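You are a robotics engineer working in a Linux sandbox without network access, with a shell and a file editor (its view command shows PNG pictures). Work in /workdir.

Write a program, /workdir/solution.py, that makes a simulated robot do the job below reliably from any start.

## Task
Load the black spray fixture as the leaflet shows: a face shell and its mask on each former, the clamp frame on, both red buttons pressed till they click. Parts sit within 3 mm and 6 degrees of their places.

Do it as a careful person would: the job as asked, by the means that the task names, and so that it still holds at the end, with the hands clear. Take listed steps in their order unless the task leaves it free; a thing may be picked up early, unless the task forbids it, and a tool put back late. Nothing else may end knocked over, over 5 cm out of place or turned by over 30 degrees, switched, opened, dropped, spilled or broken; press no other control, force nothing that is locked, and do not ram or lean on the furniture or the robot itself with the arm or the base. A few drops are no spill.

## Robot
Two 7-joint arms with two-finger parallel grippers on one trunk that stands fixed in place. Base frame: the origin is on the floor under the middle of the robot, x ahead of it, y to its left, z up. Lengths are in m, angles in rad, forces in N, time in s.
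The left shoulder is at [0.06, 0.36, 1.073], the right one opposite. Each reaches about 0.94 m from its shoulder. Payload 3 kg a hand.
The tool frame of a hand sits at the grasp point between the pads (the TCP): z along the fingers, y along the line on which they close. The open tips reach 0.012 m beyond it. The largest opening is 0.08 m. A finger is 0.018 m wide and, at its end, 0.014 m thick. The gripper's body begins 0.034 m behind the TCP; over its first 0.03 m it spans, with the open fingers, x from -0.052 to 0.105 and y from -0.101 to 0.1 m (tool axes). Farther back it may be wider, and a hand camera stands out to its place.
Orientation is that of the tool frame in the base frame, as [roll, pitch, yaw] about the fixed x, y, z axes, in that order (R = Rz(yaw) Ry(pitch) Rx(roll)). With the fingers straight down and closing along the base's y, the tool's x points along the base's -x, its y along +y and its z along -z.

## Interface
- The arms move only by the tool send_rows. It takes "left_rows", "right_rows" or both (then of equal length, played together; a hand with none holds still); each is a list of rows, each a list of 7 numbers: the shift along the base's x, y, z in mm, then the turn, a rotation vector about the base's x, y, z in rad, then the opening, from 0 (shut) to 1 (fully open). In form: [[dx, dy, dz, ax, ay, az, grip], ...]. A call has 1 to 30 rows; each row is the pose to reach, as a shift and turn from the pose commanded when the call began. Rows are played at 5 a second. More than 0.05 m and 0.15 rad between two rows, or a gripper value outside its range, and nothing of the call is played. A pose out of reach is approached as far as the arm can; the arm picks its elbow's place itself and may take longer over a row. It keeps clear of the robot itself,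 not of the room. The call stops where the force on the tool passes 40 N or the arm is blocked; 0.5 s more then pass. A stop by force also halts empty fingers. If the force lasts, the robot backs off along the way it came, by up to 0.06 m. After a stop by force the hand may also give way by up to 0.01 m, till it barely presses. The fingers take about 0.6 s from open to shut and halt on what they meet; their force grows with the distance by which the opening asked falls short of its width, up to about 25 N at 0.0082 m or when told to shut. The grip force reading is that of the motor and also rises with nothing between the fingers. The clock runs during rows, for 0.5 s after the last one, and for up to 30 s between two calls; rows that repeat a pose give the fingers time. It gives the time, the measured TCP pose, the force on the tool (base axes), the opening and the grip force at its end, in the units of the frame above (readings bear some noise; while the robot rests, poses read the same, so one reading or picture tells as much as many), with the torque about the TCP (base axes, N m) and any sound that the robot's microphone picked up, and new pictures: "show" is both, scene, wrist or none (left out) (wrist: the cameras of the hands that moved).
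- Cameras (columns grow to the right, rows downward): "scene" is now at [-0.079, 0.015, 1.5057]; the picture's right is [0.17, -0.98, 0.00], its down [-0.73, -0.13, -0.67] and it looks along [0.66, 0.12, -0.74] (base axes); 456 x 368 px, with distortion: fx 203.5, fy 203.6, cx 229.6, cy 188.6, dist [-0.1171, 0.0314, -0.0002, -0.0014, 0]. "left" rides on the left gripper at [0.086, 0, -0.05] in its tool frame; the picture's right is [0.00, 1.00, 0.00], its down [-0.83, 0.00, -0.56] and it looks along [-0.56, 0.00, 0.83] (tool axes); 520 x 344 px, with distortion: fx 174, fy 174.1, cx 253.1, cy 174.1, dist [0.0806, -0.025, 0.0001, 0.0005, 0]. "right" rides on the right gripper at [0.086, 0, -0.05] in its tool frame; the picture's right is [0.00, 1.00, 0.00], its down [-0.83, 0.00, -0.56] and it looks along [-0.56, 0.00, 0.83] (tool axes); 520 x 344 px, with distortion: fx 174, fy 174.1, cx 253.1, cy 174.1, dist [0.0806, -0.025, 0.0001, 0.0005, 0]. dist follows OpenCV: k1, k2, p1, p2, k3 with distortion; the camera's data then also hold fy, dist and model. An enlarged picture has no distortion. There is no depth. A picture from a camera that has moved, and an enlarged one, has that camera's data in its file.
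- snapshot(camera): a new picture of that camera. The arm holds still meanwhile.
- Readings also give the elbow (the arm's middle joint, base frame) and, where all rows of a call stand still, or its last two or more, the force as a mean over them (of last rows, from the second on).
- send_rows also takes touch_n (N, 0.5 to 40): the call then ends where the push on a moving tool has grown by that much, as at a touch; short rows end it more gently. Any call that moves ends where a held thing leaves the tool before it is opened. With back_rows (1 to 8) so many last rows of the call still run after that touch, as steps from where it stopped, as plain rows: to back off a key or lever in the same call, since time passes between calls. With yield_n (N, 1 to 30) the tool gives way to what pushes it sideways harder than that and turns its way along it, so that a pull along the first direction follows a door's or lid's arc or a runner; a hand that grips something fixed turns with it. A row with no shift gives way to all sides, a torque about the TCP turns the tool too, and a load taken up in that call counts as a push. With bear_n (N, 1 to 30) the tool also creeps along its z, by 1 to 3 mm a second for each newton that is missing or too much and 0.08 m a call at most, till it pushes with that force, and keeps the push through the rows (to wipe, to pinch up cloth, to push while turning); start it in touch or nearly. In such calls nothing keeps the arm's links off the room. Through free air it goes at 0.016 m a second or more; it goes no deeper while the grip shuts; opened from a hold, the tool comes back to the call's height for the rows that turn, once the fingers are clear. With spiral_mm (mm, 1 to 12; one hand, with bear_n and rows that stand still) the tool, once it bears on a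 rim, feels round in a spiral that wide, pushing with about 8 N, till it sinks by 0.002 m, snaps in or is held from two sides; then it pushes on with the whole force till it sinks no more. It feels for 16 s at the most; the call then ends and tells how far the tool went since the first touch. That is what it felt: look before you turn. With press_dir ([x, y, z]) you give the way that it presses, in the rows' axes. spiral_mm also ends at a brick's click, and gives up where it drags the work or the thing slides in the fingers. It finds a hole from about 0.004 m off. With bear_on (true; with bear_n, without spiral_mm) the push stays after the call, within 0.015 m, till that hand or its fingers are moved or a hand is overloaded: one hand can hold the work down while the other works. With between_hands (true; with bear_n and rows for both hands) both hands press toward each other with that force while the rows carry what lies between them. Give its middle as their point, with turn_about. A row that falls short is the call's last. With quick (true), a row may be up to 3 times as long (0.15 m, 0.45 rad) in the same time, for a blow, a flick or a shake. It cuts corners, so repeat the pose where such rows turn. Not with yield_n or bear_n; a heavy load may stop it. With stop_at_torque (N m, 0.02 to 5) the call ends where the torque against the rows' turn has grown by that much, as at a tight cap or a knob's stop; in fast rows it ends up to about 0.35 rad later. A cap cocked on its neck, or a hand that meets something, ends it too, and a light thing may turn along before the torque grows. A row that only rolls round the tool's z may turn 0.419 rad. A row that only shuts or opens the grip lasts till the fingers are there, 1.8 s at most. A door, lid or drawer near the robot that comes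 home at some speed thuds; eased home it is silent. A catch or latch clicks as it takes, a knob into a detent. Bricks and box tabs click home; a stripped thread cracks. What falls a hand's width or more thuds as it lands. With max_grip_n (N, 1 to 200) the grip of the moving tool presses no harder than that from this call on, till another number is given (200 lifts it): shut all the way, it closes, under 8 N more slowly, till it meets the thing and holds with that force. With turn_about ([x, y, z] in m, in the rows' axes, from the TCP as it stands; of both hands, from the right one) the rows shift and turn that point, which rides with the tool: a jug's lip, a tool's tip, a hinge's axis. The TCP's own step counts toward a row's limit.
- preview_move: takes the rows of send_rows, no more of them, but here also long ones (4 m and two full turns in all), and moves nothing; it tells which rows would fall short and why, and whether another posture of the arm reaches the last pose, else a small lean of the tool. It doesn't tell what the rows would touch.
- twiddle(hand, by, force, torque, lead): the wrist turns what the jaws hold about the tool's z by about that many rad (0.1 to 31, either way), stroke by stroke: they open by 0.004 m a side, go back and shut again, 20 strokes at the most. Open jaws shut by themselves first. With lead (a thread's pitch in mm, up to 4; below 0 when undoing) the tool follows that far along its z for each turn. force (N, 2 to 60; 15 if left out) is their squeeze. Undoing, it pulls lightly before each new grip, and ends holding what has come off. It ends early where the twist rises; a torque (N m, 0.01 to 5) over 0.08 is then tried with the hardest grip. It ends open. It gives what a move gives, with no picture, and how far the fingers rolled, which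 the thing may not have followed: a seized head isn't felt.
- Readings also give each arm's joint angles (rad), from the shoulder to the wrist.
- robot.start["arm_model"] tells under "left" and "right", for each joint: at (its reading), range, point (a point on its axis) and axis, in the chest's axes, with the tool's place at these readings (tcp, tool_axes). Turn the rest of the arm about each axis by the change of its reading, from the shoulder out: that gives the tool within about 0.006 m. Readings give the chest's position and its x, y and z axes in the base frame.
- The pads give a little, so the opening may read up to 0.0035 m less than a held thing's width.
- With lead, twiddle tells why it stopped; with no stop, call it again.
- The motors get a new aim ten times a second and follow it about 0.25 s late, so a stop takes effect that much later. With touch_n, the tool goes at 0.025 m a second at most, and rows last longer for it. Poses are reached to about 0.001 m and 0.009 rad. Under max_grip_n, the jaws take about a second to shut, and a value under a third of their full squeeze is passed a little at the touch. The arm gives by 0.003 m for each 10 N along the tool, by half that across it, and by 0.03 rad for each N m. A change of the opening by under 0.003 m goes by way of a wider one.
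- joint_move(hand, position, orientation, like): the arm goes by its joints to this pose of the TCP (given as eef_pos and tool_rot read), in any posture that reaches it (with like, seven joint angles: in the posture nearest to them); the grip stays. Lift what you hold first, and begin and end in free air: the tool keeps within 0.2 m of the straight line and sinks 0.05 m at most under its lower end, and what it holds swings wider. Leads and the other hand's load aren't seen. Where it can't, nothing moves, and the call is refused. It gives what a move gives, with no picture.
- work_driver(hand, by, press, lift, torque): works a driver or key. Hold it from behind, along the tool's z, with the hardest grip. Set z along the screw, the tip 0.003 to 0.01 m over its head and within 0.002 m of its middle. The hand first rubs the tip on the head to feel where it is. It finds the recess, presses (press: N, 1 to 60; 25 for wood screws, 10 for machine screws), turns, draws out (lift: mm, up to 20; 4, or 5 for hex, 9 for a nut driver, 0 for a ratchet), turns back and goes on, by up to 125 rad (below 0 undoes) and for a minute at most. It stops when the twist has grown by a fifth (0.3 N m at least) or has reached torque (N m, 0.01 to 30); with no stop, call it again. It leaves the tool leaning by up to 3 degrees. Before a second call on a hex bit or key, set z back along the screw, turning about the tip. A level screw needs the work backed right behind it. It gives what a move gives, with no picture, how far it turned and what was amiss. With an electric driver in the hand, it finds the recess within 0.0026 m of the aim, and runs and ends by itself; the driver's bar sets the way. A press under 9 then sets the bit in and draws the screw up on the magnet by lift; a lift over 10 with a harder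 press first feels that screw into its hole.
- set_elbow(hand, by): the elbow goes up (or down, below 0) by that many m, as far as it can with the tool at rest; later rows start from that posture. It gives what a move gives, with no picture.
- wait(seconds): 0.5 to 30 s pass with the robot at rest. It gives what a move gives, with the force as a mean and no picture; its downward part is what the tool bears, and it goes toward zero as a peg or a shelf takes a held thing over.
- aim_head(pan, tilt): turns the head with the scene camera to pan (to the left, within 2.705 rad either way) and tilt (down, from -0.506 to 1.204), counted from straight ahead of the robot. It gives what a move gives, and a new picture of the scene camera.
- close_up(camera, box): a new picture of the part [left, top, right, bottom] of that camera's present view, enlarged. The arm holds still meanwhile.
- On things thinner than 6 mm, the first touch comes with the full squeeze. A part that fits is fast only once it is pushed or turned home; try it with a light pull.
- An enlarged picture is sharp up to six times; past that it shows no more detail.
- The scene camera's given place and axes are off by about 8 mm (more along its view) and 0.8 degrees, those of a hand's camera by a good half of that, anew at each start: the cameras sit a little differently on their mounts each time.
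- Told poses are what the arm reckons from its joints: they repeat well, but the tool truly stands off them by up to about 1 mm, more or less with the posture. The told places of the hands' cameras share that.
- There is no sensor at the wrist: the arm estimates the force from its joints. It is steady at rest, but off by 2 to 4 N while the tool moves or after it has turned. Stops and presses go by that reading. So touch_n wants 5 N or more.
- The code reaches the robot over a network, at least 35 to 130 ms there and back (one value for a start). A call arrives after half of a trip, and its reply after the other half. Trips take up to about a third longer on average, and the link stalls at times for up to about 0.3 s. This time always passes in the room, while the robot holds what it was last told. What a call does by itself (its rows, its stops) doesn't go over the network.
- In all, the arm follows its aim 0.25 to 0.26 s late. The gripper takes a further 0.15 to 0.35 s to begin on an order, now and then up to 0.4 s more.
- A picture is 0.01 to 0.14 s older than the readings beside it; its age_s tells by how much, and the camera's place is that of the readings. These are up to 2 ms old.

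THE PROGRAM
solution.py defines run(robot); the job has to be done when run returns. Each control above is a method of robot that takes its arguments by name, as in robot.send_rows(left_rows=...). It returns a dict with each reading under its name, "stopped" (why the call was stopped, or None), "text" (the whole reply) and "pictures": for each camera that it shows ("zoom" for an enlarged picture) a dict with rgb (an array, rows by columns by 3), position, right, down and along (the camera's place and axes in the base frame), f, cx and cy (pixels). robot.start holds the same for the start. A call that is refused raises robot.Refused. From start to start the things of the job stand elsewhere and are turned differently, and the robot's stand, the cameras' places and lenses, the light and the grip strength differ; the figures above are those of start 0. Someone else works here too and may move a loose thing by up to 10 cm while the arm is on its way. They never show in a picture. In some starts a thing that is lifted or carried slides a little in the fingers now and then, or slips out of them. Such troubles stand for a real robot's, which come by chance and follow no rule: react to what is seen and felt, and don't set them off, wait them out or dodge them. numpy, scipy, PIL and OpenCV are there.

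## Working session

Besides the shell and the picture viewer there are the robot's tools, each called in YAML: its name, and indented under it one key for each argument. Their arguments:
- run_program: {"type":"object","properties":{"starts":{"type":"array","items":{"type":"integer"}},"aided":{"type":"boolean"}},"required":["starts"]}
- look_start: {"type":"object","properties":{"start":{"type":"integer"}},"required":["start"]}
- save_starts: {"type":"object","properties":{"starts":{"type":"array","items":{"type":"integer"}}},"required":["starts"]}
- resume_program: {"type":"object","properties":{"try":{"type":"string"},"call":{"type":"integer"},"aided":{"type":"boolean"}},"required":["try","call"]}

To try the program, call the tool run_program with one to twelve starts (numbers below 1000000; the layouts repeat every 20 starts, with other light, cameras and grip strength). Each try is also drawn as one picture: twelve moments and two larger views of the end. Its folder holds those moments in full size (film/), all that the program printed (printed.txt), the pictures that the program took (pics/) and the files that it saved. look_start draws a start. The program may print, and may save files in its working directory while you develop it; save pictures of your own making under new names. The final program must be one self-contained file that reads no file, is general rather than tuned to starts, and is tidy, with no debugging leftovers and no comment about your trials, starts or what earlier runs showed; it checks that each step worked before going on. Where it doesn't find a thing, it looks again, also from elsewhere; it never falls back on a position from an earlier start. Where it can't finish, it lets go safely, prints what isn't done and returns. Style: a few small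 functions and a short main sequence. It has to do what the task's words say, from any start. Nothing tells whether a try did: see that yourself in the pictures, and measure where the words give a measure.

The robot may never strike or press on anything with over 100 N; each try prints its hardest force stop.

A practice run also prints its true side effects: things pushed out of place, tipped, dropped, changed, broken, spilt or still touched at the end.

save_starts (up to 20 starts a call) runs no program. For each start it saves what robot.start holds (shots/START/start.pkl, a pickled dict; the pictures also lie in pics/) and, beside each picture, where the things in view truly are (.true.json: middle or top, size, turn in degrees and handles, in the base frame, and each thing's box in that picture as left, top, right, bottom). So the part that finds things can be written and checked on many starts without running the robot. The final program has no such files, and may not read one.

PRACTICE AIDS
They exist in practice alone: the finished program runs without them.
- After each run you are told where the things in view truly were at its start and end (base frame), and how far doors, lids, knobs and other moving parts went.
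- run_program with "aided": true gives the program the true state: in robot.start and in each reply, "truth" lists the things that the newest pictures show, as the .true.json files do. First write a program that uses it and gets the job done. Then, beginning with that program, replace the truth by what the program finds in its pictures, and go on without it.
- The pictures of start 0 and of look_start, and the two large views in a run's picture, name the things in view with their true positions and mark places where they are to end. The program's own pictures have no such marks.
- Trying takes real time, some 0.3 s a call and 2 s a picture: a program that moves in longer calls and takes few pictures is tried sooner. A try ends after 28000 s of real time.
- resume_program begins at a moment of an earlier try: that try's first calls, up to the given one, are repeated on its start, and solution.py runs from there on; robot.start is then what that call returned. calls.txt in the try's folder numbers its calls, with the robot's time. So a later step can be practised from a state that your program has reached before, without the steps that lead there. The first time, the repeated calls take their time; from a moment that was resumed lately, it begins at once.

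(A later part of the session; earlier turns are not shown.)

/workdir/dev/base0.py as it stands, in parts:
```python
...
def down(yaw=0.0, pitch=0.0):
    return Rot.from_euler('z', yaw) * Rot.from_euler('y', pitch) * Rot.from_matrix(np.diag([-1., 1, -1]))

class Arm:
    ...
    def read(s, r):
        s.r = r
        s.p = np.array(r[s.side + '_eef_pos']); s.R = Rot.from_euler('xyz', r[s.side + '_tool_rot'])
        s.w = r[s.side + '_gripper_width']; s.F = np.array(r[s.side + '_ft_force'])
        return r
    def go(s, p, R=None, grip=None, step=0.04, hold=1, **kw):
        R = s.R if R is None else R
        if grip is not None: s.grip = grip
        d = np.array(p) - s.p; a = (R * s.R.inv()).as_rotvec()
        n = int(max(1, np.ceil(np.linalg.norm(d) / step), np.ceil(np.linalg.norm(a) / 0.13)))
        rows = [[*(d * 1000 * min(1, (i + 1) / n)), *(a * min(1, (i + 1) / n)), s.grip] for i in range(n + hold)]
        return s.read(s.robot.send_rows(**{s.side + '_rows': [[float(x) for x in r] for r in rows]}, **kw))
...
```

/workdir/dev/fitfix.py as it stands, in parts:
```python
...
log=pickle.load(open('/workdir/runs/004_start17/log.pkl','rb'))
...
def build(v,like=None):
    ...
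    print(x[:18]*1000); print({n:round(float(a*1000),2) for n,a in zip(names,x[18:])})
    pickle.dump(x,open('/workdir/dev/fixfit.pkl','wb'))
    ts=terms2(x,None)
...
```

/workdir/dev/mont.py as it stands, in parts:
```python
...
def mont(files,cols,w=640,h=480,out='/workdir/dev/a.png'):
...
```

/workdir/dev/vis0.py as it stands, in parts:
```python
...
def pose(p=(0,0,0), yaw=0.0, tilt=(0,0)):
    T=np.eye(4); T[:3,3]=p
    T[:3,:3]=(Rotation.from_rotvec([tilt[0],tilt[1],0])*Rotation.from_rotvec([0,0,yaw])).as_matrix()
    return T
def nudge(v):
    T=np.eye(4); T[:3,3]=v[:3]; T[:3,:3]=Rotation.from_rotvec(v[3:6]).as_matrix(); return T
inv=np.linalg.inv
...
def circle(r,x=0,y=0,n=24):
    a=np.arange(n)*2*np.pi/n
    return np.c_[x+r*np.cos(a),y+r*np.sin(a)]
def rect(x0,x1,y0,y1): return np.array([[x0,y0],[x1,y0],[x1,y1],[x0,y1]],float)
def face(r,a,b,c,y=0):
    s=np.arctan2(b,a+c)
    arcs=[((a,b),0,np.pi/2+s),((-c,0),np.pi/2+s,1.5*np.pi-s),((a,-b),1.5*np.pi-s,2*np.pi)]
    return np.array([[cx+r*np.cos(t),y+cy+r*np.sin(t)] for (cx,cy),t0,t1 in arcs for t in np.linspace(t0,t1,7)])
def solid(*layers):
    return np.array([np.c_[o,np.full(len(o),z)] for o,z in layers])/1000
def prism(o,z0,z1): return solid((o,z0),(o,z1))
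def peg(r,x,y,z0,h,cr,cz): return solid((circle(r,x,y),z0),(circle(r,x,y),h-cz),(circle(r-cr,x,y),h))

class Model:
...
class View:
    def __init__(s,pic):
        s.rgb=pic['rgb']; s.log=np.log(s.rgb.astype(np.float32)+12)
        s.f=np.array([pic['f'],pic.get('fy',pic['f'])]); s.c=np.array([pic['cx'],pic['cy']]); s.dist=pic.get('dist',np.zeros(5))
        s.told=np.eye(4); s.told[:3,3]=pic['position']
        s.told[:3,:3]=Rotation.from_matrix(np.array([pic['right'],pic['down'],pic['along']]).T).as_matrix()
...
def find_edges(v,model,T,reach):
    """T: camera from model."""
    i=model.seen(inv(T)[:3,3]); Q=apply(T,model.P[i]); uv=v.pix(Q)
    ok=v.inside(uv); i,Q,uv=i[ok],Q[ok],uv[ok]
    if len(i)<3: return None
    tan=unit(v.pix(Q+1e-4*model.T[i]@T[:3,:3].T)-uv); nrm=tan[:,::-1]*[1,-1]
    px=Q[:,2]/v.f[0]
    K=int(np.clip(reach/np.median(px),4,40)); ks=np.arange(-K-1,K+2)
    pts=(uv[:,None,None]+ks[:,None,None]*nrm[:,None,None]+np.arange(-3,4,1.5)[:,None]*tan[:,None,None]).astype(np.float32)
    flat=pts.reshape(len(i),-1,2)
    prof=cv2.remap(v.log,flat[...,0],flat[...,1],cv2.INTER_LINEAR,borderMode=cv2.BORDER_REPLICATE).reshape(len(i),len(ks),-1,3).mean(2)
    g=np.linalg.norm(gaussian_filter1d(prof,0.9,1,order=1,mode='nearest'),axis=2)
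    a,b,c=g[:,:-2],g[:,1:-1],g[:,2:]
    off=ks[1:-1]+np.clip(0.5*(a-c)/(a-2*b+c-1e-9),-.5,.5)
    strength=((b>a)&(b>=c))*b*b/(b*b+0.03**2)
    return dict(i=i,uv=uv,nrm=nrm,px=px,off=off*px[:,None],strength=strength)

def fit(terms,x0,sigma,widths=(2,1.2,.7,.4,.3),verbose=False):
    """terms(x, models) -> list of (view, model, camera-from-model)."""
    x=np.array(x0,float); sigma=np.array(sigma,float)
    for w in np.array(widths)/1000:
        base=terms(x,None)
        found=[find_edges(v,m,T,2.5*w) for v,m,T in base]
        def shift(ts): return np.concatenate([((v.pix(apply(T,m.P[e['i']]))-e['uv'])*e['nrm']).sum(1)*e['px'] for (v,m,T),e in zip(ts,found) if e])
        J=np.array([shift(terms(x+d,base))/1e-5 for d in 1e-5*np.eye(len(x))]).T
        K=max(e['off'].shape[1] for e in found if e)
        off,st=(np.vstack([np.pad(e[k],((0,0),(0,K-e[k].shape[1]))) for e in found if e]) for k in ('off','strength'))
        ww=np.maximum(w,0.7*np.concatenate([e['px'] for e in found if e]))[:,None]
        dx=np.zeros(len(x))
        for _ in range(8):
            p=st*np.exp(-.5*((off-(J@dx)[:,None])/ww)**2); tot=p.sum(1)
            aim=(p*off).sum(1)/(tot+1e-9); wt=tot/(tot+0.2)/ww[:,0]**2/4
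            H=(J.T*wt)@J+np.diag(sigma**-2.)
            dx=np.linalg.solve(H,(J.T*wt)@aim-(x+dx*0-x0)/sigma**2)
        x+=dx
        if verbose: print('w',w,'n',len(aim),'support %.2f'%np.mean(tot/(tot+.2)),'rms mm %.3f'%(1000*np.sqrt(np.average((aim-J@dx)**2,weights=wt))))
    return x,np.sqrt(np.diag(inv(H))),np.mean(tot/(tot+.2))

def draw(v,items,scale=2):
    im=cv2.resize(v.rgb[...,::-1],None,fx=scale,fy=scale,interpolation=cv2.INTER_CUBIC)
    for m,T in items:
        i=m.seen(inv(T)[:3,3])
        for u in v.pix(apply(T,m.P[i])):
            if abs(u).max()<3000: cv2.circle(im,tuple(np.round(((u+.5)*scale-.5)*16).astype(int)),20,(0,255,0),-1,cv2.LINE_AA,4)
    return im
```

View /workdir/dev/a.png

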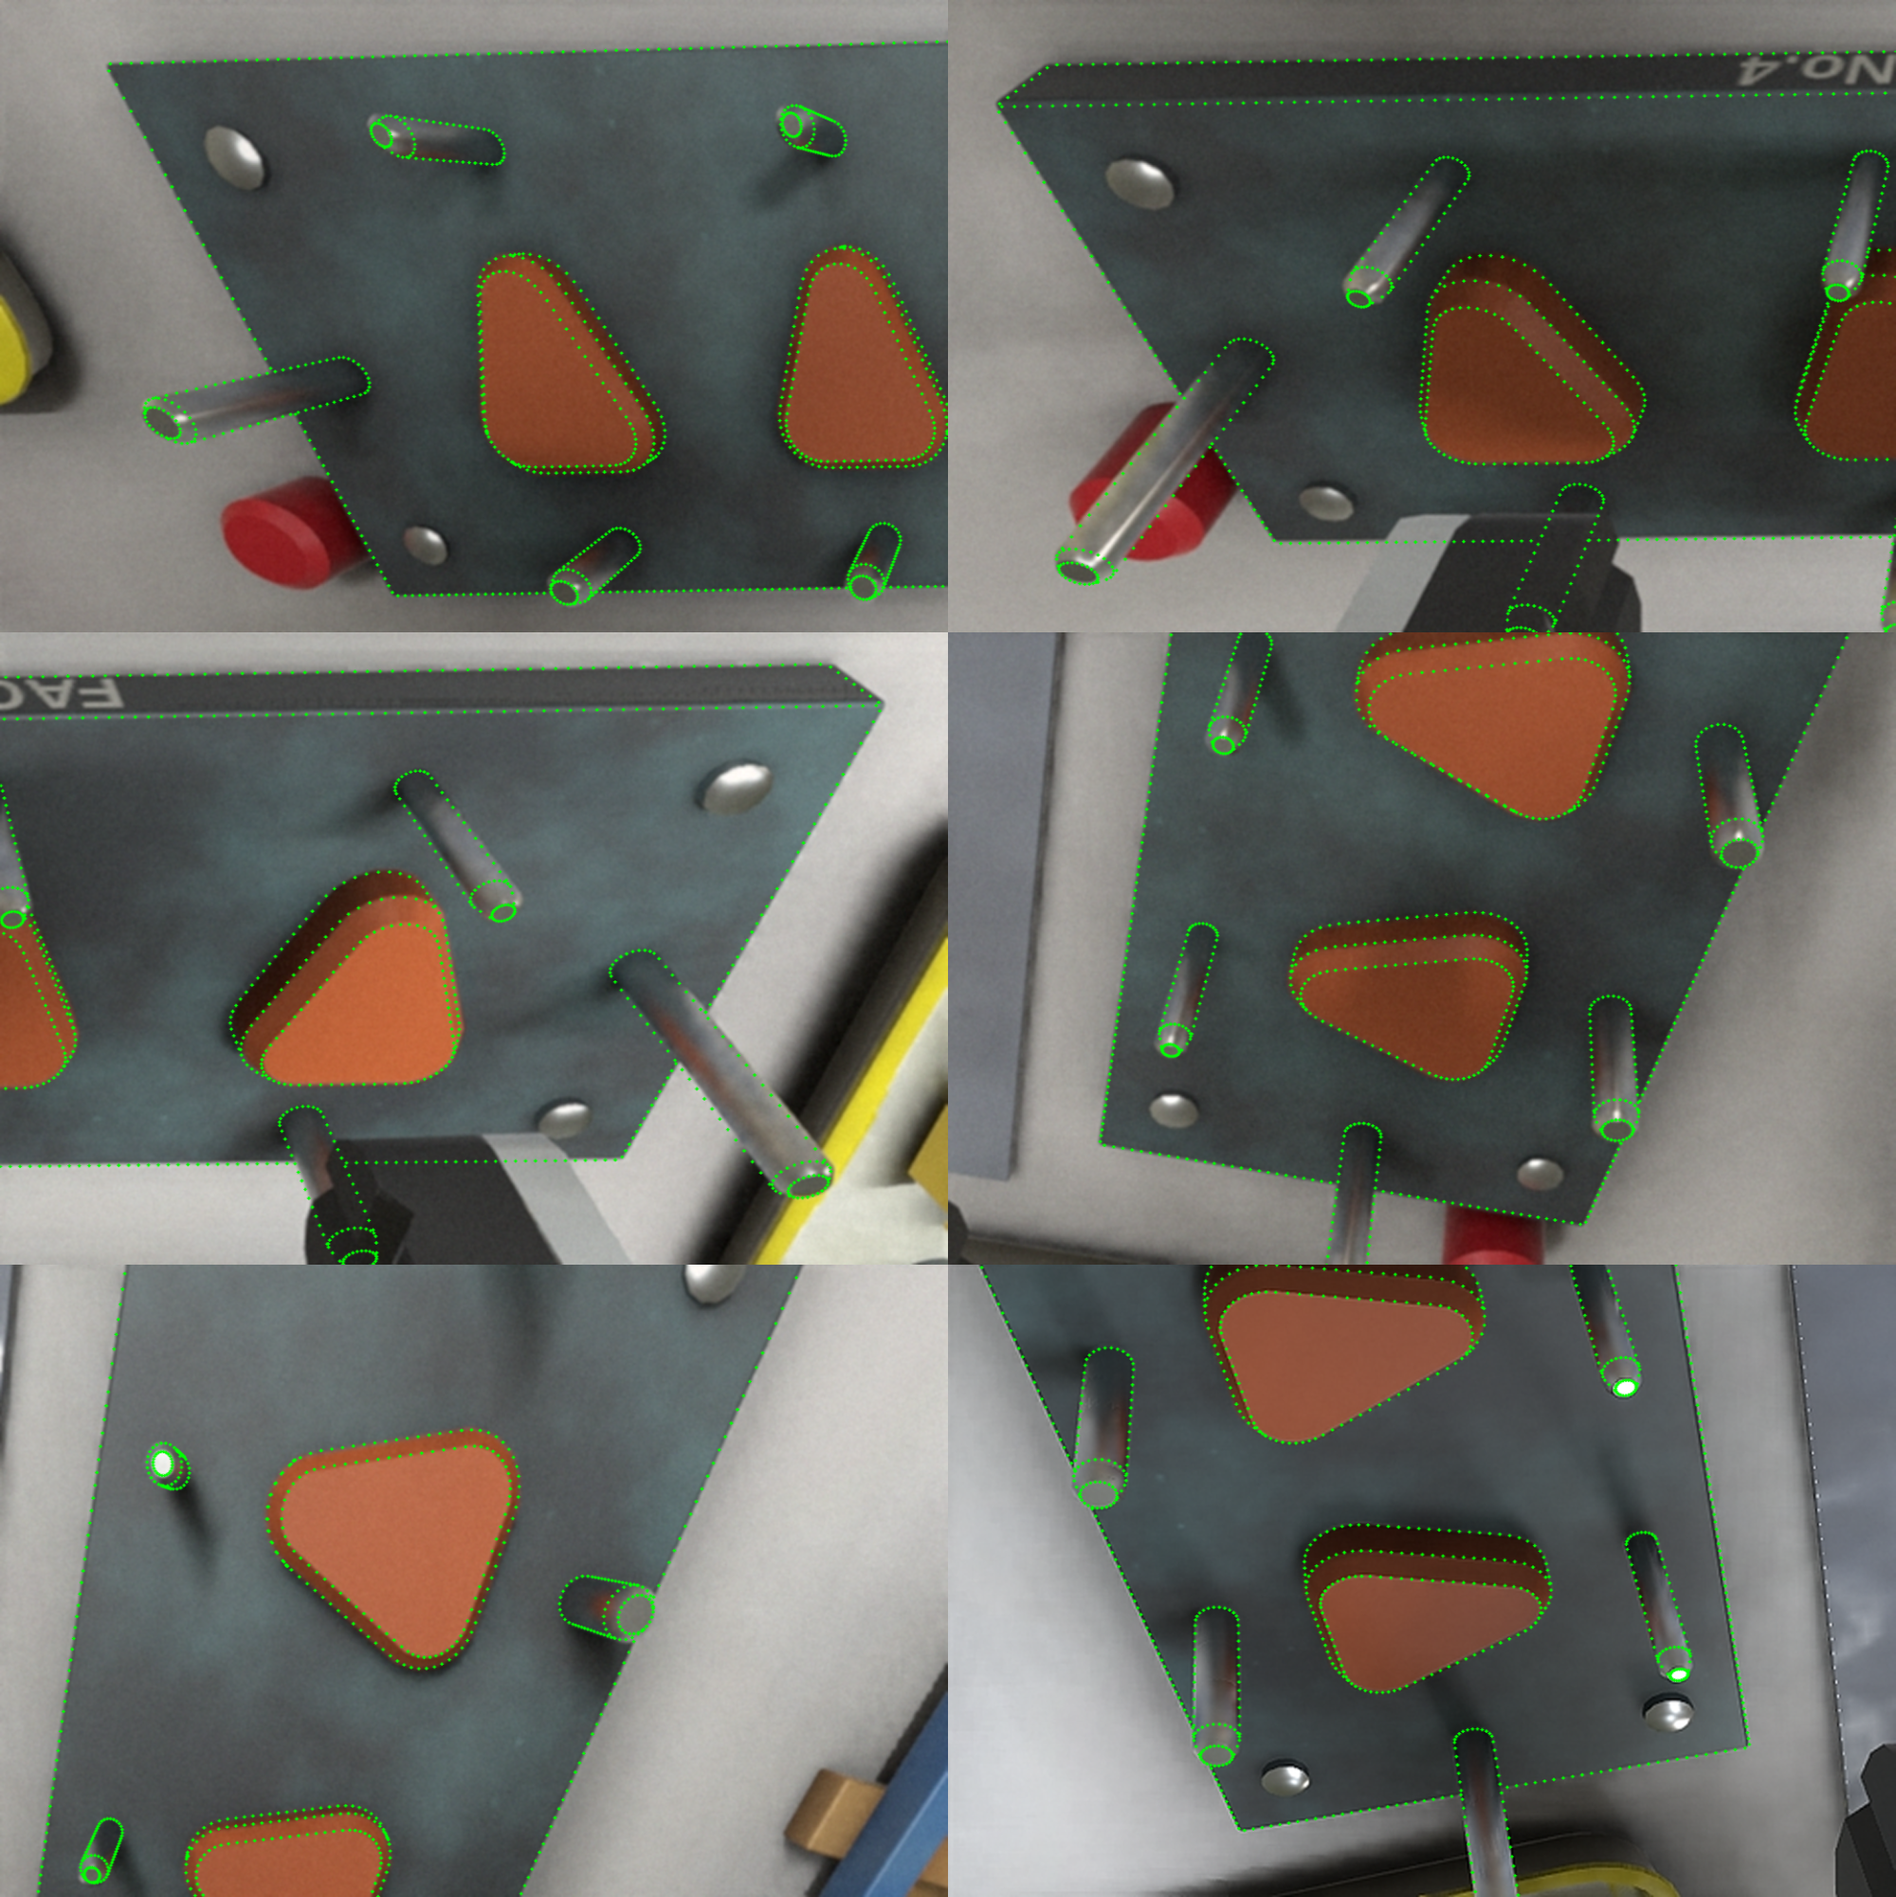

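```bash
cd /workdir; cat > dev/fitfix2.py <<'E'
from fitfix import *
x=pickle.load(open('/workdir/dev/fixfit.pkl','rb'))
vs=[(View(e['pic']),e['side'],i) for i,e in enumerate(log) if e['name'] in('fix',) and not 16<=i<20]
stops=sorted({tuple(log[i]['p'].round(3)) for v,s,i in vs}); st={i:stops.index(tuple(log[i]['p'].round(3))) for v,s,i in vs}
n=len(names); cache={}
def terms(x,base):
    key=x[18:18+n].tobytes()
    M=base[0][1] if base and key==cache.get('k') else build(x[18:18+n]*1000,base[0][1] if base else None)
    if not base: cache['k']=key
    F=pose(x[:3],x[3],x[4:6]); e=x[18+n:].reshape(-1,6)
    return [(v,M,inv(v.told@nudge(x[6:12] if s=='left' else x[12:18])@nudge(e[st[i]]))@F) for v,s,i in vs]
sg=np.r_[.02,.02,.002,.02,.00001,.00001,[.006]*3,[.01]*3,[.006]*3,[.01]*3,np.full(n,.004),np.tile([.0004]*3+[.001]*3,len(stops))]
x=np.r_[x,np.zeros(6*len(stops))]; x[4:6]=0
for it in range(3):
    x0=x.copy(); x0[18+n:]=0; x0[6:18]=0
    import vis0
    def t2(y,base): return terms(y,base)
    # start from x, prior on x0
    x,sd,sup=fit(terms,x0,sg,(1,.7,.5,.4,.3,.25,.2,.2),False,start=x)
    print(sup,x[:18]*1000); print({n:round(float(a*1000),2) for n,a in zip(names,x[18:])})
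print(x[18+n:].reshape(-1,6)*1000)
pickle.dump(x,open('/workdir/dev/fixfit2.pkl','wb'))
ts=terms(x,None)
mont([draw(ts[k][0],[ts[k][1:]]) for k in (0,5)],2,1000,667)
E
sed -i 's/def fit(terms,x0,sigma,widths=(2,1.2,.7,.4,.3),verbose=False):/def fit(terms,x0,sigma,widths=(2,1.2,.7,.4,.3),verbose=False,start=None):/; s/x=np.array(x0,float); sigma/x=np.array(x0 if start is None else start,float); sigma/' dev/vis0.py
cd dev; time python3 fitfix2.py
```

```text
0.7332699676284824 [590.19 100.28 760.74   3.67  -0.     0.    -0.51  -0.99   5.19  -1.86 -10.14  12.38  -2.12  -6.85  -3.27  -5.79   3.73   0.1 ]
{'hx': 54.57, 'hy': 168.69, 'th': 11.13, 'r': 9.51, 'a': 11.44, 'b': 9.69, 'c': 13.34, 'h': 10.14, 'cz': 3.75, 'cr': 2.49, 'pitch': 67.76, 'x1': 41.04, 'x2': 40.72, 'r1': 4.14, 'r2': 2.79, 'h1': 30.02, 'h2': 29.98, 'pc': 1.27, 'pz': 4.2, 'py': 151.3, 'r3': 3.97, 'h3': 45.07, 'pc3': 1.29, 'pz3': 1.63}
0.7333818067426146 [590.19 100.28 761.25   3.68  -0.    -0.    -0.52  -0.7    4.78  -1.84 -10.14  12.38  -2.12  -6.57  -3.68  -5.79   3.73   0.1 ]
{'hx': 54.57, 'hy': 168.68, 'th': 11.13, 'r': 9.51, 'a': 11.44, 'b': 9.69, 'c': 13.34, 'h': 10.14, 'cz': 3.75, 'cr': 2.49, 'pitch': 67.76, 'x1': 41.03, 'x2': 40.72, 'r1': 4.14, 'r2': 2.79, 'h1': 30.01, 'h2': 29.99, 'pc': 1.27, 'pz': 4.22, 'py': 151.29, 'r3': 3.97, 'h3': 45.07, 'pc3': 1.29, 'pz3': 1.64}
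0.7333474098504645 [590.19 100.27 761.67   3.66  -0.    -0.    -0.52  -0.46   4.44  -1.85 -10.15  12.38  -2.12  -6.34  -4.02  -5.8    3.73   0.11]
{'hx': 54.57, 'hy': 168.67, 'th': 11.13, 'r': 9.51, 'a': 11.44, 'b': 9.68, 'c': 13.34, 'h': 10.14, 'cz': 3.75, 'cr': 2.49, 'pitch': 67.75, 'x1': 41.03, 'x2': 40.72, 'r1': 4.14, 'r2': 2.79, 'h1': 30.01, 'h2': 29.98, 'pc': 1.27, 'pz': 4.22, 'py': 151.28, 'r3': 3.97, 'h3': 45.07, 'pc3': 1.29, 'pz3': 1.64}
[[-0.19  0.08  0.24 -1.05  0.22  0.33]
 [-0.22  0.1   0.14 -0.57 -0.03 -0.36]
 [ 0.03 -0.11 -0.13  1.3  -0.28 -0.22]
 [ 0.16 -0.18 -0.11 -0.71  0.36 -0.09]
 [-0.15  0.13  0.19  0.65 -0.37  0.05]
 [-0.02  0.03 -0.1   0.    0.05  0.04]
 [ 0.37 -0.08 -0.23  0.3  -0.    0.37]]
real	0m15.216s
user	0m19.029s
sys	0m0.144s
```

View /workdir/dev/a.png

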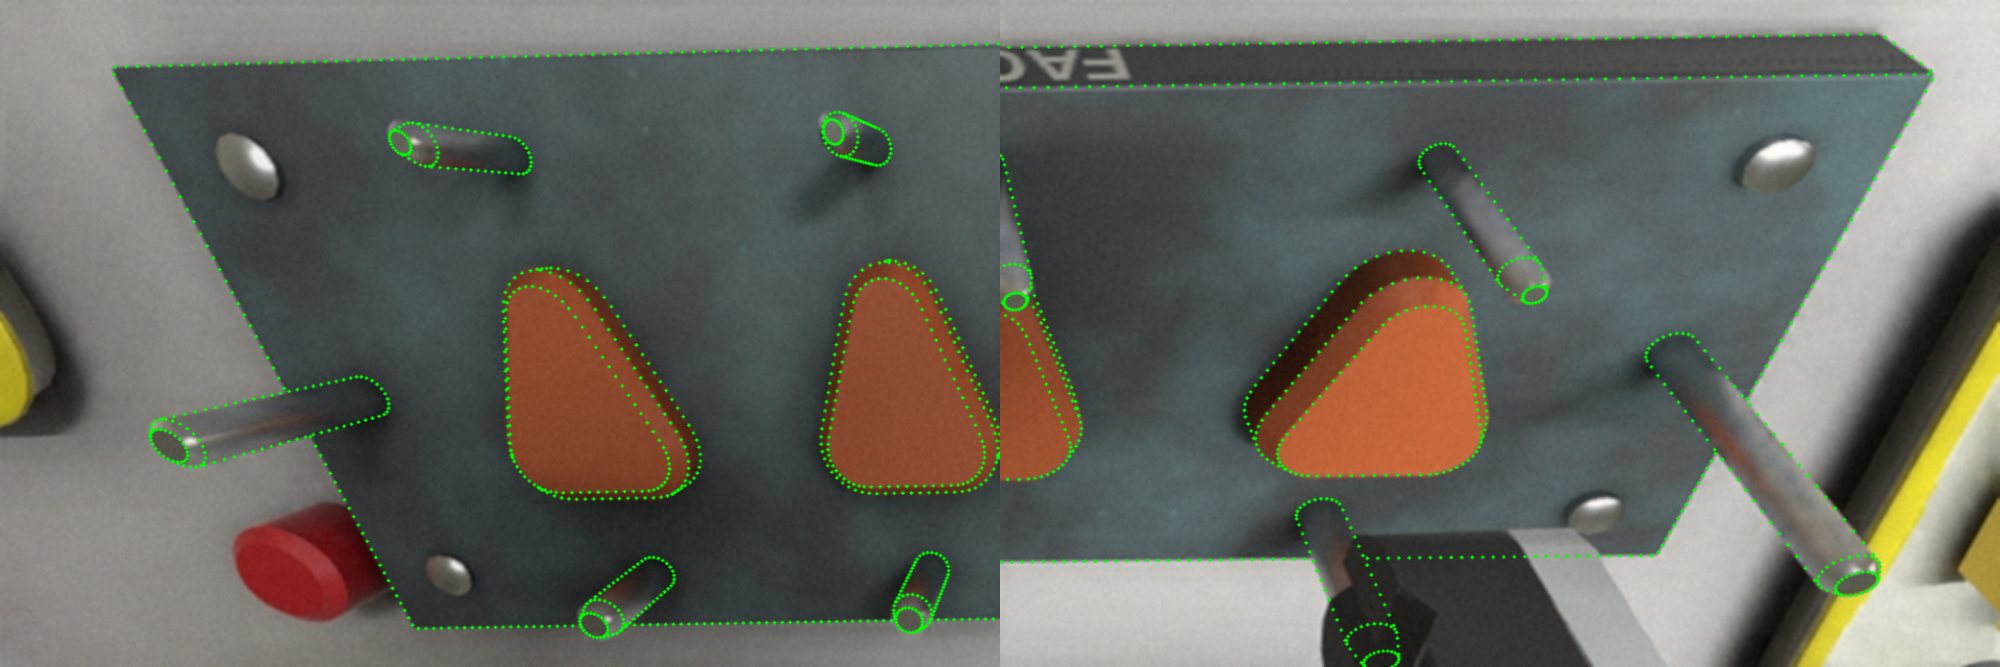

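```bash
cd /workdir/dev; python3 - <<'E'
s=open('vis0.py').read()
s=s.replace("s.log=np.log(s.rgb.astype(np.float32)+12)","s.log=s.rgb.astype(np.float32)")
s=s.replace("    strength=((b>a)&(b>=c))*b*b/(b*b+0.03**2)","    rel=b/(prof[:,1:-1].mean(2)+12)\n    strength=((b>a)&(b>=c))*rel**2/(rel**2+0.03**2)")
open('vis0.py','w').write(s)
E
cat > fitparts.py <<'E'
from vis0 import *; from mont import mont; import pickle
import fitfix
np.set_printoptions(precision=2,suppress=True,linewidth=160)
log=fitfix.log
X=pickle.load(open('fixfit2.pkl','rb'))
def shape(name,par,build,vs,poses,eye,fixed=(),widths=(2,1.5,1,1,.7,.5,.4,.3,.3,.2,.2),zs=.0005):
    names=[n for n in par if n not in fixed]; n=len(names); cache={}
    def mk(v,like): 
        g=type('g',(),{**par,**dict(zip(names,v*1000))}); return [Model(*build(g,k),like=like[k] if like else None) for k in range(len(poses))]
    stops=sorted({tuple(log[i]['p'].round(3)) for i,k in vs}); views={i:View(log[i]['pic']) for i,k in vs}
    m=4*len(poses)
    def terms(x,base):
        key=x[:n].tobytes()
        if not base: cache['k']=key; cache['m']=mk(x[:n],None)
        M=cache['m'] if key==cache['k'] else mk(x[:n],cache['m'])
        P=x[n:n+m].reshape(-1,4); e=x[n+m+12:].reshape(-1,6); h=x[n+m:n+m+12]
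        return [(views[i],M[k],inv(views[i].told@nudge(h[:6] if log[i]['side']=='left' else h[6:])@nudge(e[stops.index(tuple(log[i]['p'].round(3)))]))@pose(P[k,:3],P[k,3])) for i,k in vs]
    x0=np.r_[[par[k]/1000 for k in names],np.ravel(poses),eye[0],np.zeros(6*len(stops))]
    sg=np.r_[np.full(n,.002),np.tile([.01,.01,zs,.05],len(poses)),eye[1],np.tile([.0005]*3+[.001]*3,len(stops))]
    x,sd,sup=fit(terms,x0,sg,widths)
    print(name,'%.2f'%sup,{k:round(float(a*1000),2) for k,a in zip(names,x)}); print(x[n:n+m]*1000, x[n+m:n+m+12]*1000); print(abs(x[n+m+12:].reshape(-1,6)).max(0)*1000)
    return x[n+m:n+m+12],[draw(t[0],[t[1:]]) for t in terms(x,None)]
par=dict(hx=55,hy=170,th=12,r=9.5,a=11.5,b=9.7,c=13.4,h=10,cz=3.75,cr=2.5,pitch=68,x1=41,x2=41,r1=4,r2=2.5,h1=30,h2=30,pc=1.,pz=2,py=152,r3=4,h3=45,pc3=1.2,pz3=1.8)
def bf(g,k): return (fitfix.build([getattr(g,n) for n in fitfix.names]).solids,) if 0 else (fixsol(g),)
def fixsol(g):
    S=[prism(rect(-g.hx,g.hx,-g.hy,g.hy),-g.th,0)]
    for k in (-1.5,-.5,.5,1.5):
        y=k*g.pitch
        S+=[solid((face(g.r,g.a,g.b,g.c,y),0),(face(g.r,g.a,g.b,g.c,y),g.h-g.cz),(face(g.r-g.cr,g.a,g.b,g.c,y),g.h)),
            peg(g.r1,g.x1,y,0,g.h1,g.pc,g.pz),peg(g.r2,-g.x2,y,0,g.h2,g.pc,g.pz)]
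    return S+[peg(g.r3,0,s*g.py,0,g.h3,g.pc3,g.pz3) for s in (-1,1)]
eye,_=shape('fix',par,bf,[(i,0) for i,e in enumerate(log) if e['name']=='fix' and not 16<=i<20],[[.59,.1,.762,0.003]],(X[6:18],np.tile([.005]*3+[.01]*3,2)),fixed=('py','pitch'),widths=(1,.7,.5,.4,.3,.2,.2,.15),zs=1e-5)
E=(eye,np.full(12,1e-5))
idx=lambda n:[i for i,e in enumerate(log) if e['name']==n]
mp=dict(x0=-34,x1=34,hy=26.5,z1=19.5,t=1.5,sx0=-31,sx1=31,sy=26.5,sz=8,R=7.5,H=22,b1=4.6,b2=3.1,bx=41,ex=11,ey=9.5,er=6,mx=-11,mr=8)
def bm(g,k):
    S=[prism(rect(g.x0,g.x1,-g.hy,g.hy),g.z1-g.t,g.z1)]+[prism(rect(g.sx0,g.sx1,*sorted([s*g.sy,s*(g.sy-1.5)])),g.sz,g.z1-g.t) for s in(-1,1)]+[prism(circle(g.R,s*g.bx),0,g.H) for s in (-1,1)]
    marks=[solid((circle(g.b1,g.bx),g.H)),solid((circle(g.b2,-g.bx),g.H))]
    marks+=[solid((circle(g.er,g.ex,s*g.ey),g.z1)) for s in(-1,1)] if k==0 else [solid((circle(g.mr,g.mx),g.z1))]
    return S,marks
_,a=shape('mask',mp,bm,[(i,0) for i in idx('brass')]+[(i,1) for i in idx('steel')],[[.623,.358,.754,np.radians(8)],[.616,.442,.754,np.radians(2)]],E,fixed=('H',))
sp=dict(r=12.3,a=11.5,b=9.7,c=13.4,h=17,cz=3,cr=3)
def bs(g,k): return ([solid((face(g.r,g.a,g.b,g.c),0),(face(g.r,g.a,g.b,g.c),g.h-g.cz),(face(g.r-g.cr,g.a,g.b,g.c),g.h))],)
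_,b=shape('shell',sp,bs,[(i,0) for i in idx('shellA')]+[(i,1) for i in idx('shellB')],[[.541,-.163,.754,np.radians(-8)],[.475,-.164,.754,np.radians(89)]],E,fixed=('a',))
fp=dict(hx=31,hy=140,w=8,w2=8,h=14,R=13,py=152,b=4.7,z0=0,z1=14)
def bfr(g,k):
    S=[prism(rect(*sorted([s*g.hx,s*(g.hx-g.w)]),-g.hy,g.hy),0,g.h) for s in(-1,1)]+[prism(rect(-g.hx+g.w,g.hx-g.w,*sorted([s*g.hy,s*(g.hy-g.w2)])),0,g.h) for s in(-1,1)]+[prism(circle(g.R,0,s*g.py),g.z0,g.z1) for s in (-1,1)]
    return S,[solid((circle(g.b,0,s*g.py),g.z1)) for s in(-1,1)]
_,c=shape('frame',fp,bfr,[(i,0) for i in idx('frame')],[[.744,.089,.762,np.radians(1)]],E,fixed=('h',))
bp=dict(r=12,h=22,cr=3,cz=3)
_,d=shape('button',bp,lambda g,k:([peg(g.r,0,0,0,g.h,g.cr,g.cz)],),[(i,0) for i in idx('button')],[[.632,-.204,.75,0]],E)
mont([a[0],a[3],a[6],a[8],b[1],b[3],b[6],c[0],d[3]],3,660,440)
E
time python3 fitparts.py
```

```text
fix 0.73 {'hx': 54.81, 'hy': 169.42, 'th': 11.26, 'r': 9.53, 'a': 11.44, 'b': 9.71, 'c': 13.44, 'h': 10.22, 'cz': 3.77, 'cr': 2.49, 'x1': 41.16, 'x2': 40.91, 'r1': 4.16, 'r2': 2.8, 'h1': 30.21, 'h2': 30.15, 'pc': 1.28, 'pz': 4.1, 'r3': 4.0, 'h3': 45.21, 'pc3': 1.3, 'pz3': 1.67}
[590.27 100.36 762.     2.7 ] [ -0.38  -0.15   3.35  -1.99 -10.64  13.24  -2.05  -5.95  -5.18  -5.92   3.06   0.88]
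[0.34 0.25 0.26 1.24 0.18 0.46]
mask 0.73 {'x0': -33.83, 'x1': 33.83, 'hy': 25.94, 'z1': 14.78, 't': 0.66, 'sx0': -32.81, 'sx1': 30.09, 'sy': 26.28, 'sz': 2.53, 'R': 8.01, 'b1': 4.3, 'b2': 2.89, 'bx': 40.99, 'ex': 8.9, 'ey': 8.99, 'er': 5.9, 'mx': -10.11, 'mr': 8.49}
[623.34 358.46 753.96 138.28 616.05 442.04 754.12  33.16] [ -0.38  -0.15   3.35  -1.99 -10.64  13.24  -2.05  -5.95  -5.18  -5.92   3.06   0.88]
[0.39 0.26 0.35 0.9  0.4  0.52]
shell 0.68 {'r': 12.5, 'b': 9.84, 'c': 13.67, 'h': 13.24, 'cz': 0.28, 'cr': -0.08}
[ 541.5  -162.77  753.87 -126.54  475.49 -163.49  753.75 1555.75] [ -0.38  -0.15   3.35  -1.99 -10.64  13.24  -2.05  -5.95  -5.18  -5.92   3.06   0.88]
[0.24 0.46 0.46 0.34 0.45 0.74]
frame 0.77 {'hx': 31.43, 'hy': 140.24, 'w': 8.69, 'w2': 7.72, 'R': 13.26, 'py': 152.68, 'b': 4.4, 'z0': -0.05, 'z1': 14.38}
[745.5   88.73 759.22  15.5 ] [ -0.38  -0.15   3.35  -1.99 -10.64  13.24  -2.05  -5.95  -5.18  -5.92   3.06   0.88]
[1.13 0.53 1.27 1.42 0.43 0.62]
button 0.81 {'r': 12.03, 'h': 22.13, 'cr': 2.96, 'cz': 3.11}
[ 633.35 -202.95  749.85  -10.42] [ -0.38  -0.15   3.35  -1.99 -10.64  13.24  -2.05  -5.95  -5.18  -5.92   3.06   0.88]
[0.28 0.25 0.21 0.29 0.31 0.18]
real	0m9.911s
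user	0m14.242s
sys	0m0.192s
```

View /workdir/dev/a.png

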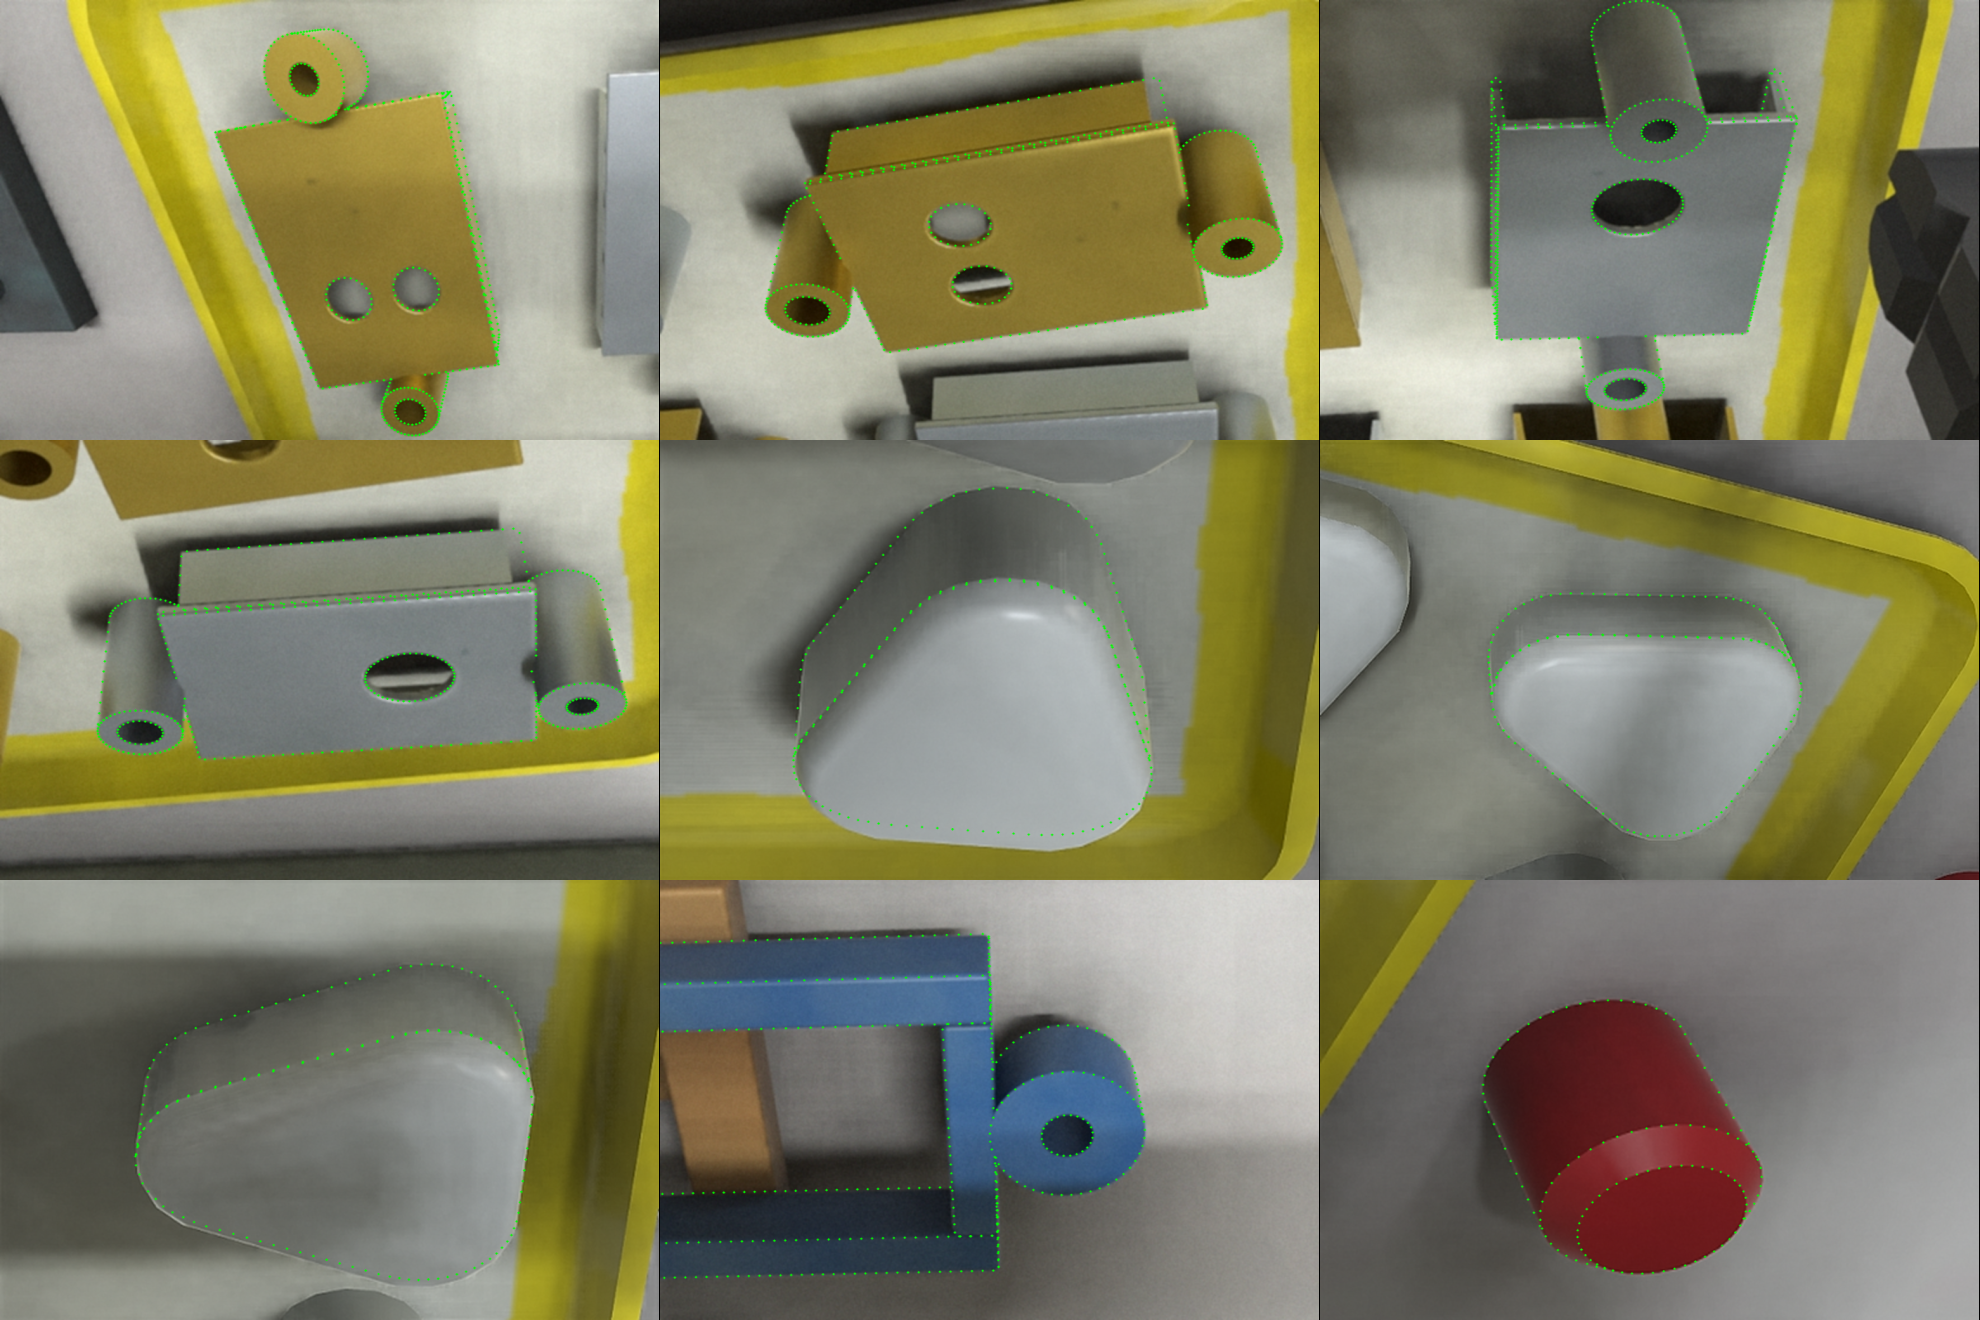

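```bash
cd /workdir; cat dev/base0.py > solution.py; cat >> solution.py <<'E'
def run(robot):
    np.set_printoptions(precision=3,suppress=True)
    L,R=Arm(robot,'left'),Arm(robot,'right')
    L.go([0.4,0.3,1.12],down()); L.go([0.33,0.5,1.12],down()); R.go([0.33,-0.42,1.12],down())
    print(L.r['left_joint angles'],R.r['right_joint angles'])
    r=robot.aim_head(pan=0.15,tilt=0.8)
    for b in ([130,100,250,200],[230,100,350,200],[130,170,250,270],[230,170,350,270],[180,60,340,180]):
        robot.close_up(camera='scene',box=b)
    L.go([0.45,0.25,1.1],down()); L.go([0.59,0.1,0.9],down(0.8)); L.go([0.59,0.0,0.87],down(1.57))
    def st(t): print(t,L.p,np.degrees((L.R*down(1.57).inv()).as_rotvec()),L.r['left_joint angles'],L.r['left_elbow'],L.F,L.r['stopped'])
    st('lim')
    def rel(d,a=(0,0,0),n=2,**k):
        L.read(robot.send_rows(left_rows=[[*map(float,d),*map(float,a),1.0]]*n,**k))
    L.read(robot.set_elbow(hand='left',by=-0.04)); st('elbow')
    for k in range(5): rel([0.3,0,0]); st('x+.3')
    for k in range(3): rel([0,0,0]); st('still')
    for k in range(5): rel([0,-0.3,0]); st('y-.3')
    for k in range(5): rel([0,0,0],[0,0,0.003]); st('yaw.17')
    for k in range(3): rel([0,0,0],[0.003,0,0]); st('roll.17')
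    for k in range(4): rel([0,0,-5]); st('z-5')
    L.go([0.5,0.36,0.87],down(1.57)); st('back')
    L.read(robot.set_elbow(hand='left',by=0.2)); st('elbow up')
    L.go([0.55,0.29,0.80],down(1.57)); L.go([0.48,0.0,0.85],down(0),grip=0); L.go([0.48,0.0,0.78],down(0))
    r=L.go([0.48,0.0,0.755],step=0.001,touch_n=6); st('touch mat'); print(r['text'][:200])
    L.read(robot.wait(seconds=1)); st('wait')
    rel0=lambda d:L.read(robot.send_rows(left_rows=[[*map(float,d),0,0,0,0.0]]*3))
    for k in range(5): rel0([0,0,1]); st('up1')
    L.go([0.48,0.0,0.9])
E
```

```text
(no output)
```

run_program:
  starts: [17]

```text
start 17: the program crashed; ended at 48 s after 44 calls; force stops 2, the hardest at 51 N; side effects: none; picture: runs/005_start17/film.png
truly, at the start (base frame, m): white face shell middle [0.475, -0.165, 0.762], turned -1.0 degrees; brass eye mask middle [0.623, 0.358, 0.765], turned -82.0 degrees; white face shell middle [0.458, -0.232, 0.762], turned -105.0 degrees; brass eye mask middle [0.734, 0.452, 0.765], turned -87.0 degrees; white face shell middle [0.54, -0.163, 0.762], turned -98.0 degrees; steel mouth mask middle [0.616, 0.442, 0.765], turned -88.0 degrees; white face shell middle [0.54, -0.232, 0.762], turned -70.0 degrees; steel mouth mask middle [0.741, 0.368, 0.765], turned -83.0 degrees; blue clamp frame middle [0.744, 0.089, 0.769], turned -89.0 degrees; red clamp button middle [0.632, -0.204, 0.761], turned 64.0 degrees; red clamp button middle [0.628, -0.085, 0.761], turned -44.0 degrees; wooden rest middle [0.744, 0.089, 0.756], turned -89.0 degrees; steel paint mask with 9 windows middle [0.4, 0.2, 0.76], turned -104.0 degrees; tray of face masks middle [0.679, 0.405, 0.757], turned -85.0 degrees; tray of face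 shells middle [0.5, -0.198, 0.757], turned -90.0 degrees; steel paint mask with 15 windows middle [0.41, 0.45, 0.761], turned -84.0 degrees
truly, at the end (base frame, m): white face shell middle [0.475, -0.165, 0.762], turned -1.0 degrees; brass eye mask middle [0.623, 0.358, 0.765], turned -82.0 degrees; white face shell middle [0.458, -0.232, 0.762], turned -105.0 degrees; brass eye mask middle [0.734, 0.452, 0.765], turned -87.0 degrees; white face shell middle [0.54, -0.163, 0.762], turned -98.0 degrees; steel mouth mask middle [0.616, 0.442, 0.765], turned -88.0 degrees; white face shell middle [0.54, -0.232, 0.762], turned -70.0 degrees; steel mouth mask middle [0.741, 0.368, 0.765], turned -83.0 degrees; blue clamp frame middle [0.744, 0.089, 0.769], turned -89.0 degrees; red clamp button middle [0.632, -0.204, 0.761], turned 64.0 degrees; red clamp button middle [0.628, -0.085, 0.761], turned -44.0 degrees; steel paint mask with 9 windows middle [0.4, 0.2, 0.76], turned -104.0 degrees; tray of face masks middle [0.679, 0.405, 0.757], turned -85.0 degrees; steel paint mask with 15 windows middle [0.41, 0.45, 0.761], turned -84.0 degrees; wooden rest middle [0.744, 0.089, 0.756], turned -89.0 degrees; fan speed knob of the right fume booth middle [0.505, 0.598, 0.82], turned to 0.0 degrees (shut 0.0, open 120.0)
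truly, parts that move: red stop button of the right fume booth slides from 0 (shut) to 4 (open) mm: -0 at the start, -0 to -0 on the way, -0 at the end; green start button of the right fume booth slides from 0 (shut) to 4 (open) mm: -0 at the start, -0 to -0 on the way, -0 at the end; fan speed knob of the right fume booth turns from 0 (shut) to 120 (open) degrees: 0 at the start, 0 to 0 on the way, 0 at the end
0.121, 1.263] [-2.3 -0.3  0.7] None
yaw.17 [ 0.592 -0.001  0.871] [-0.115  0.091  0.378] [1.358, 0.77, -0.866, 1.81, 0.733, 0.92, 1.731] [0.1759, 0.121, 1.263] [-2.5 -0.4  0.7] None
yaw.17 [ 0.592 -0.001  0.871] [-0.115  0.091  0.836] [1.358, 0.77, -0.867, 1.81, 0.735, 0.92, 1.74] [0.1759, 0.121, 1.263] [-1.9 -0.4  1.2] None
roll.17 [ 0.592 -0.001  0.871] [-0.115  0.091  0.836] [1.358, 0.77, -0.867, 1.81, 0.735, 0.92, 1.74] [0.1759, 0.121, 1.263] [-1.8 -0.3  1.1] None
roll.17 [ 0.592 -0.001  0.871] [0.4   0.208 0.837] [1.36, 0.775, -0.869, 1.805, 0.728, 0.927, 1.747] [0.1759, 0.1201, 1.2619] [-2.1  0.4  0.4] None
roll.17 [ 0.592 -0.001  0.871] [0.4   0.208 0.837] [1.36, 0.775, -0.869, 1.805, 0.728, 0.927, 1.747] [0.1759, 0.1201, 1.2619] [-2.1  0.2  0.7] None
z-5 [ 0.592 -0.001  0.866] [0.4   0.208 0.837] [1.354, 0.782, -0.862, 1.803, 0.733, 0.918, 1.744] [0.1769, 0.1189, 1.259] [-2.6 -1.3  0. ] None
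z-5 [ 0.592 -0.001  0.861] [0.4   0.094 0.836] [1.349, 0.789, -0.853, 1.803, 0.738, 0.911, 1.742] [0.1781, 0.118, 1.2568] [-2.4 -0.4  0.3] None
z-5 [ 0.592 -0.002  0.856] [0.4   0.208 0.837] [1.344, 0.798, -0.846, 1.801, 0.745, 0.904, 1.738] [0.18, 0.116, 1.2551] [-0.9  1.8  0.5] None
z-5 [ 0.592 -0.002  0.851] [0.4   0.208 0.837] [1.339, 0.805, -0.838, 1.801, 0.75, 0.897, 1.735] [0.1809, 0.115, 1.2519] [-1.3  0.   0.3] None
back [0.5  0.36 0.87] [ 0.114 -0.091 -0.138] [1.368, 0.321, -1.283, 2.571, 0.604, 0.557, 1.138] [0.1619, 0.257, 1.3652] [-2.2  0.9 -0.1] None
elbow up [0.5   0.36  0.871] [ 0.171 -0.206 -0.138] [0.89, 0.11, -0.86, 2.601, 0.176, 0.473, 1.442] [0.164, 0.3309, 1.3809] [-1.4 -0.7 -0.5] None
Traceback (most recent call last):
  File "solution.py", line 59, in run
    r=L.go([0.48,0.0,0.755],step=0.001,touch_n=6); st('touch mat'); print(r['text'][:200])
  File "solution.py", line 22, in go
    return s.read(s.robot.send_rows(**{s.side + '_rows': [[float(x) for x in r] for r in rows]}, **kw))
                  ~~~~~~~~~~~~~~~~~^^^^^^^^^^^^^^^^^^^^^^^^^^^^^^^^^^^^^^^^^^^^^^^^^^^^^^^^^^^^^^^^^^^
Refused: the rows must be a list of 1 to 30 entries
```

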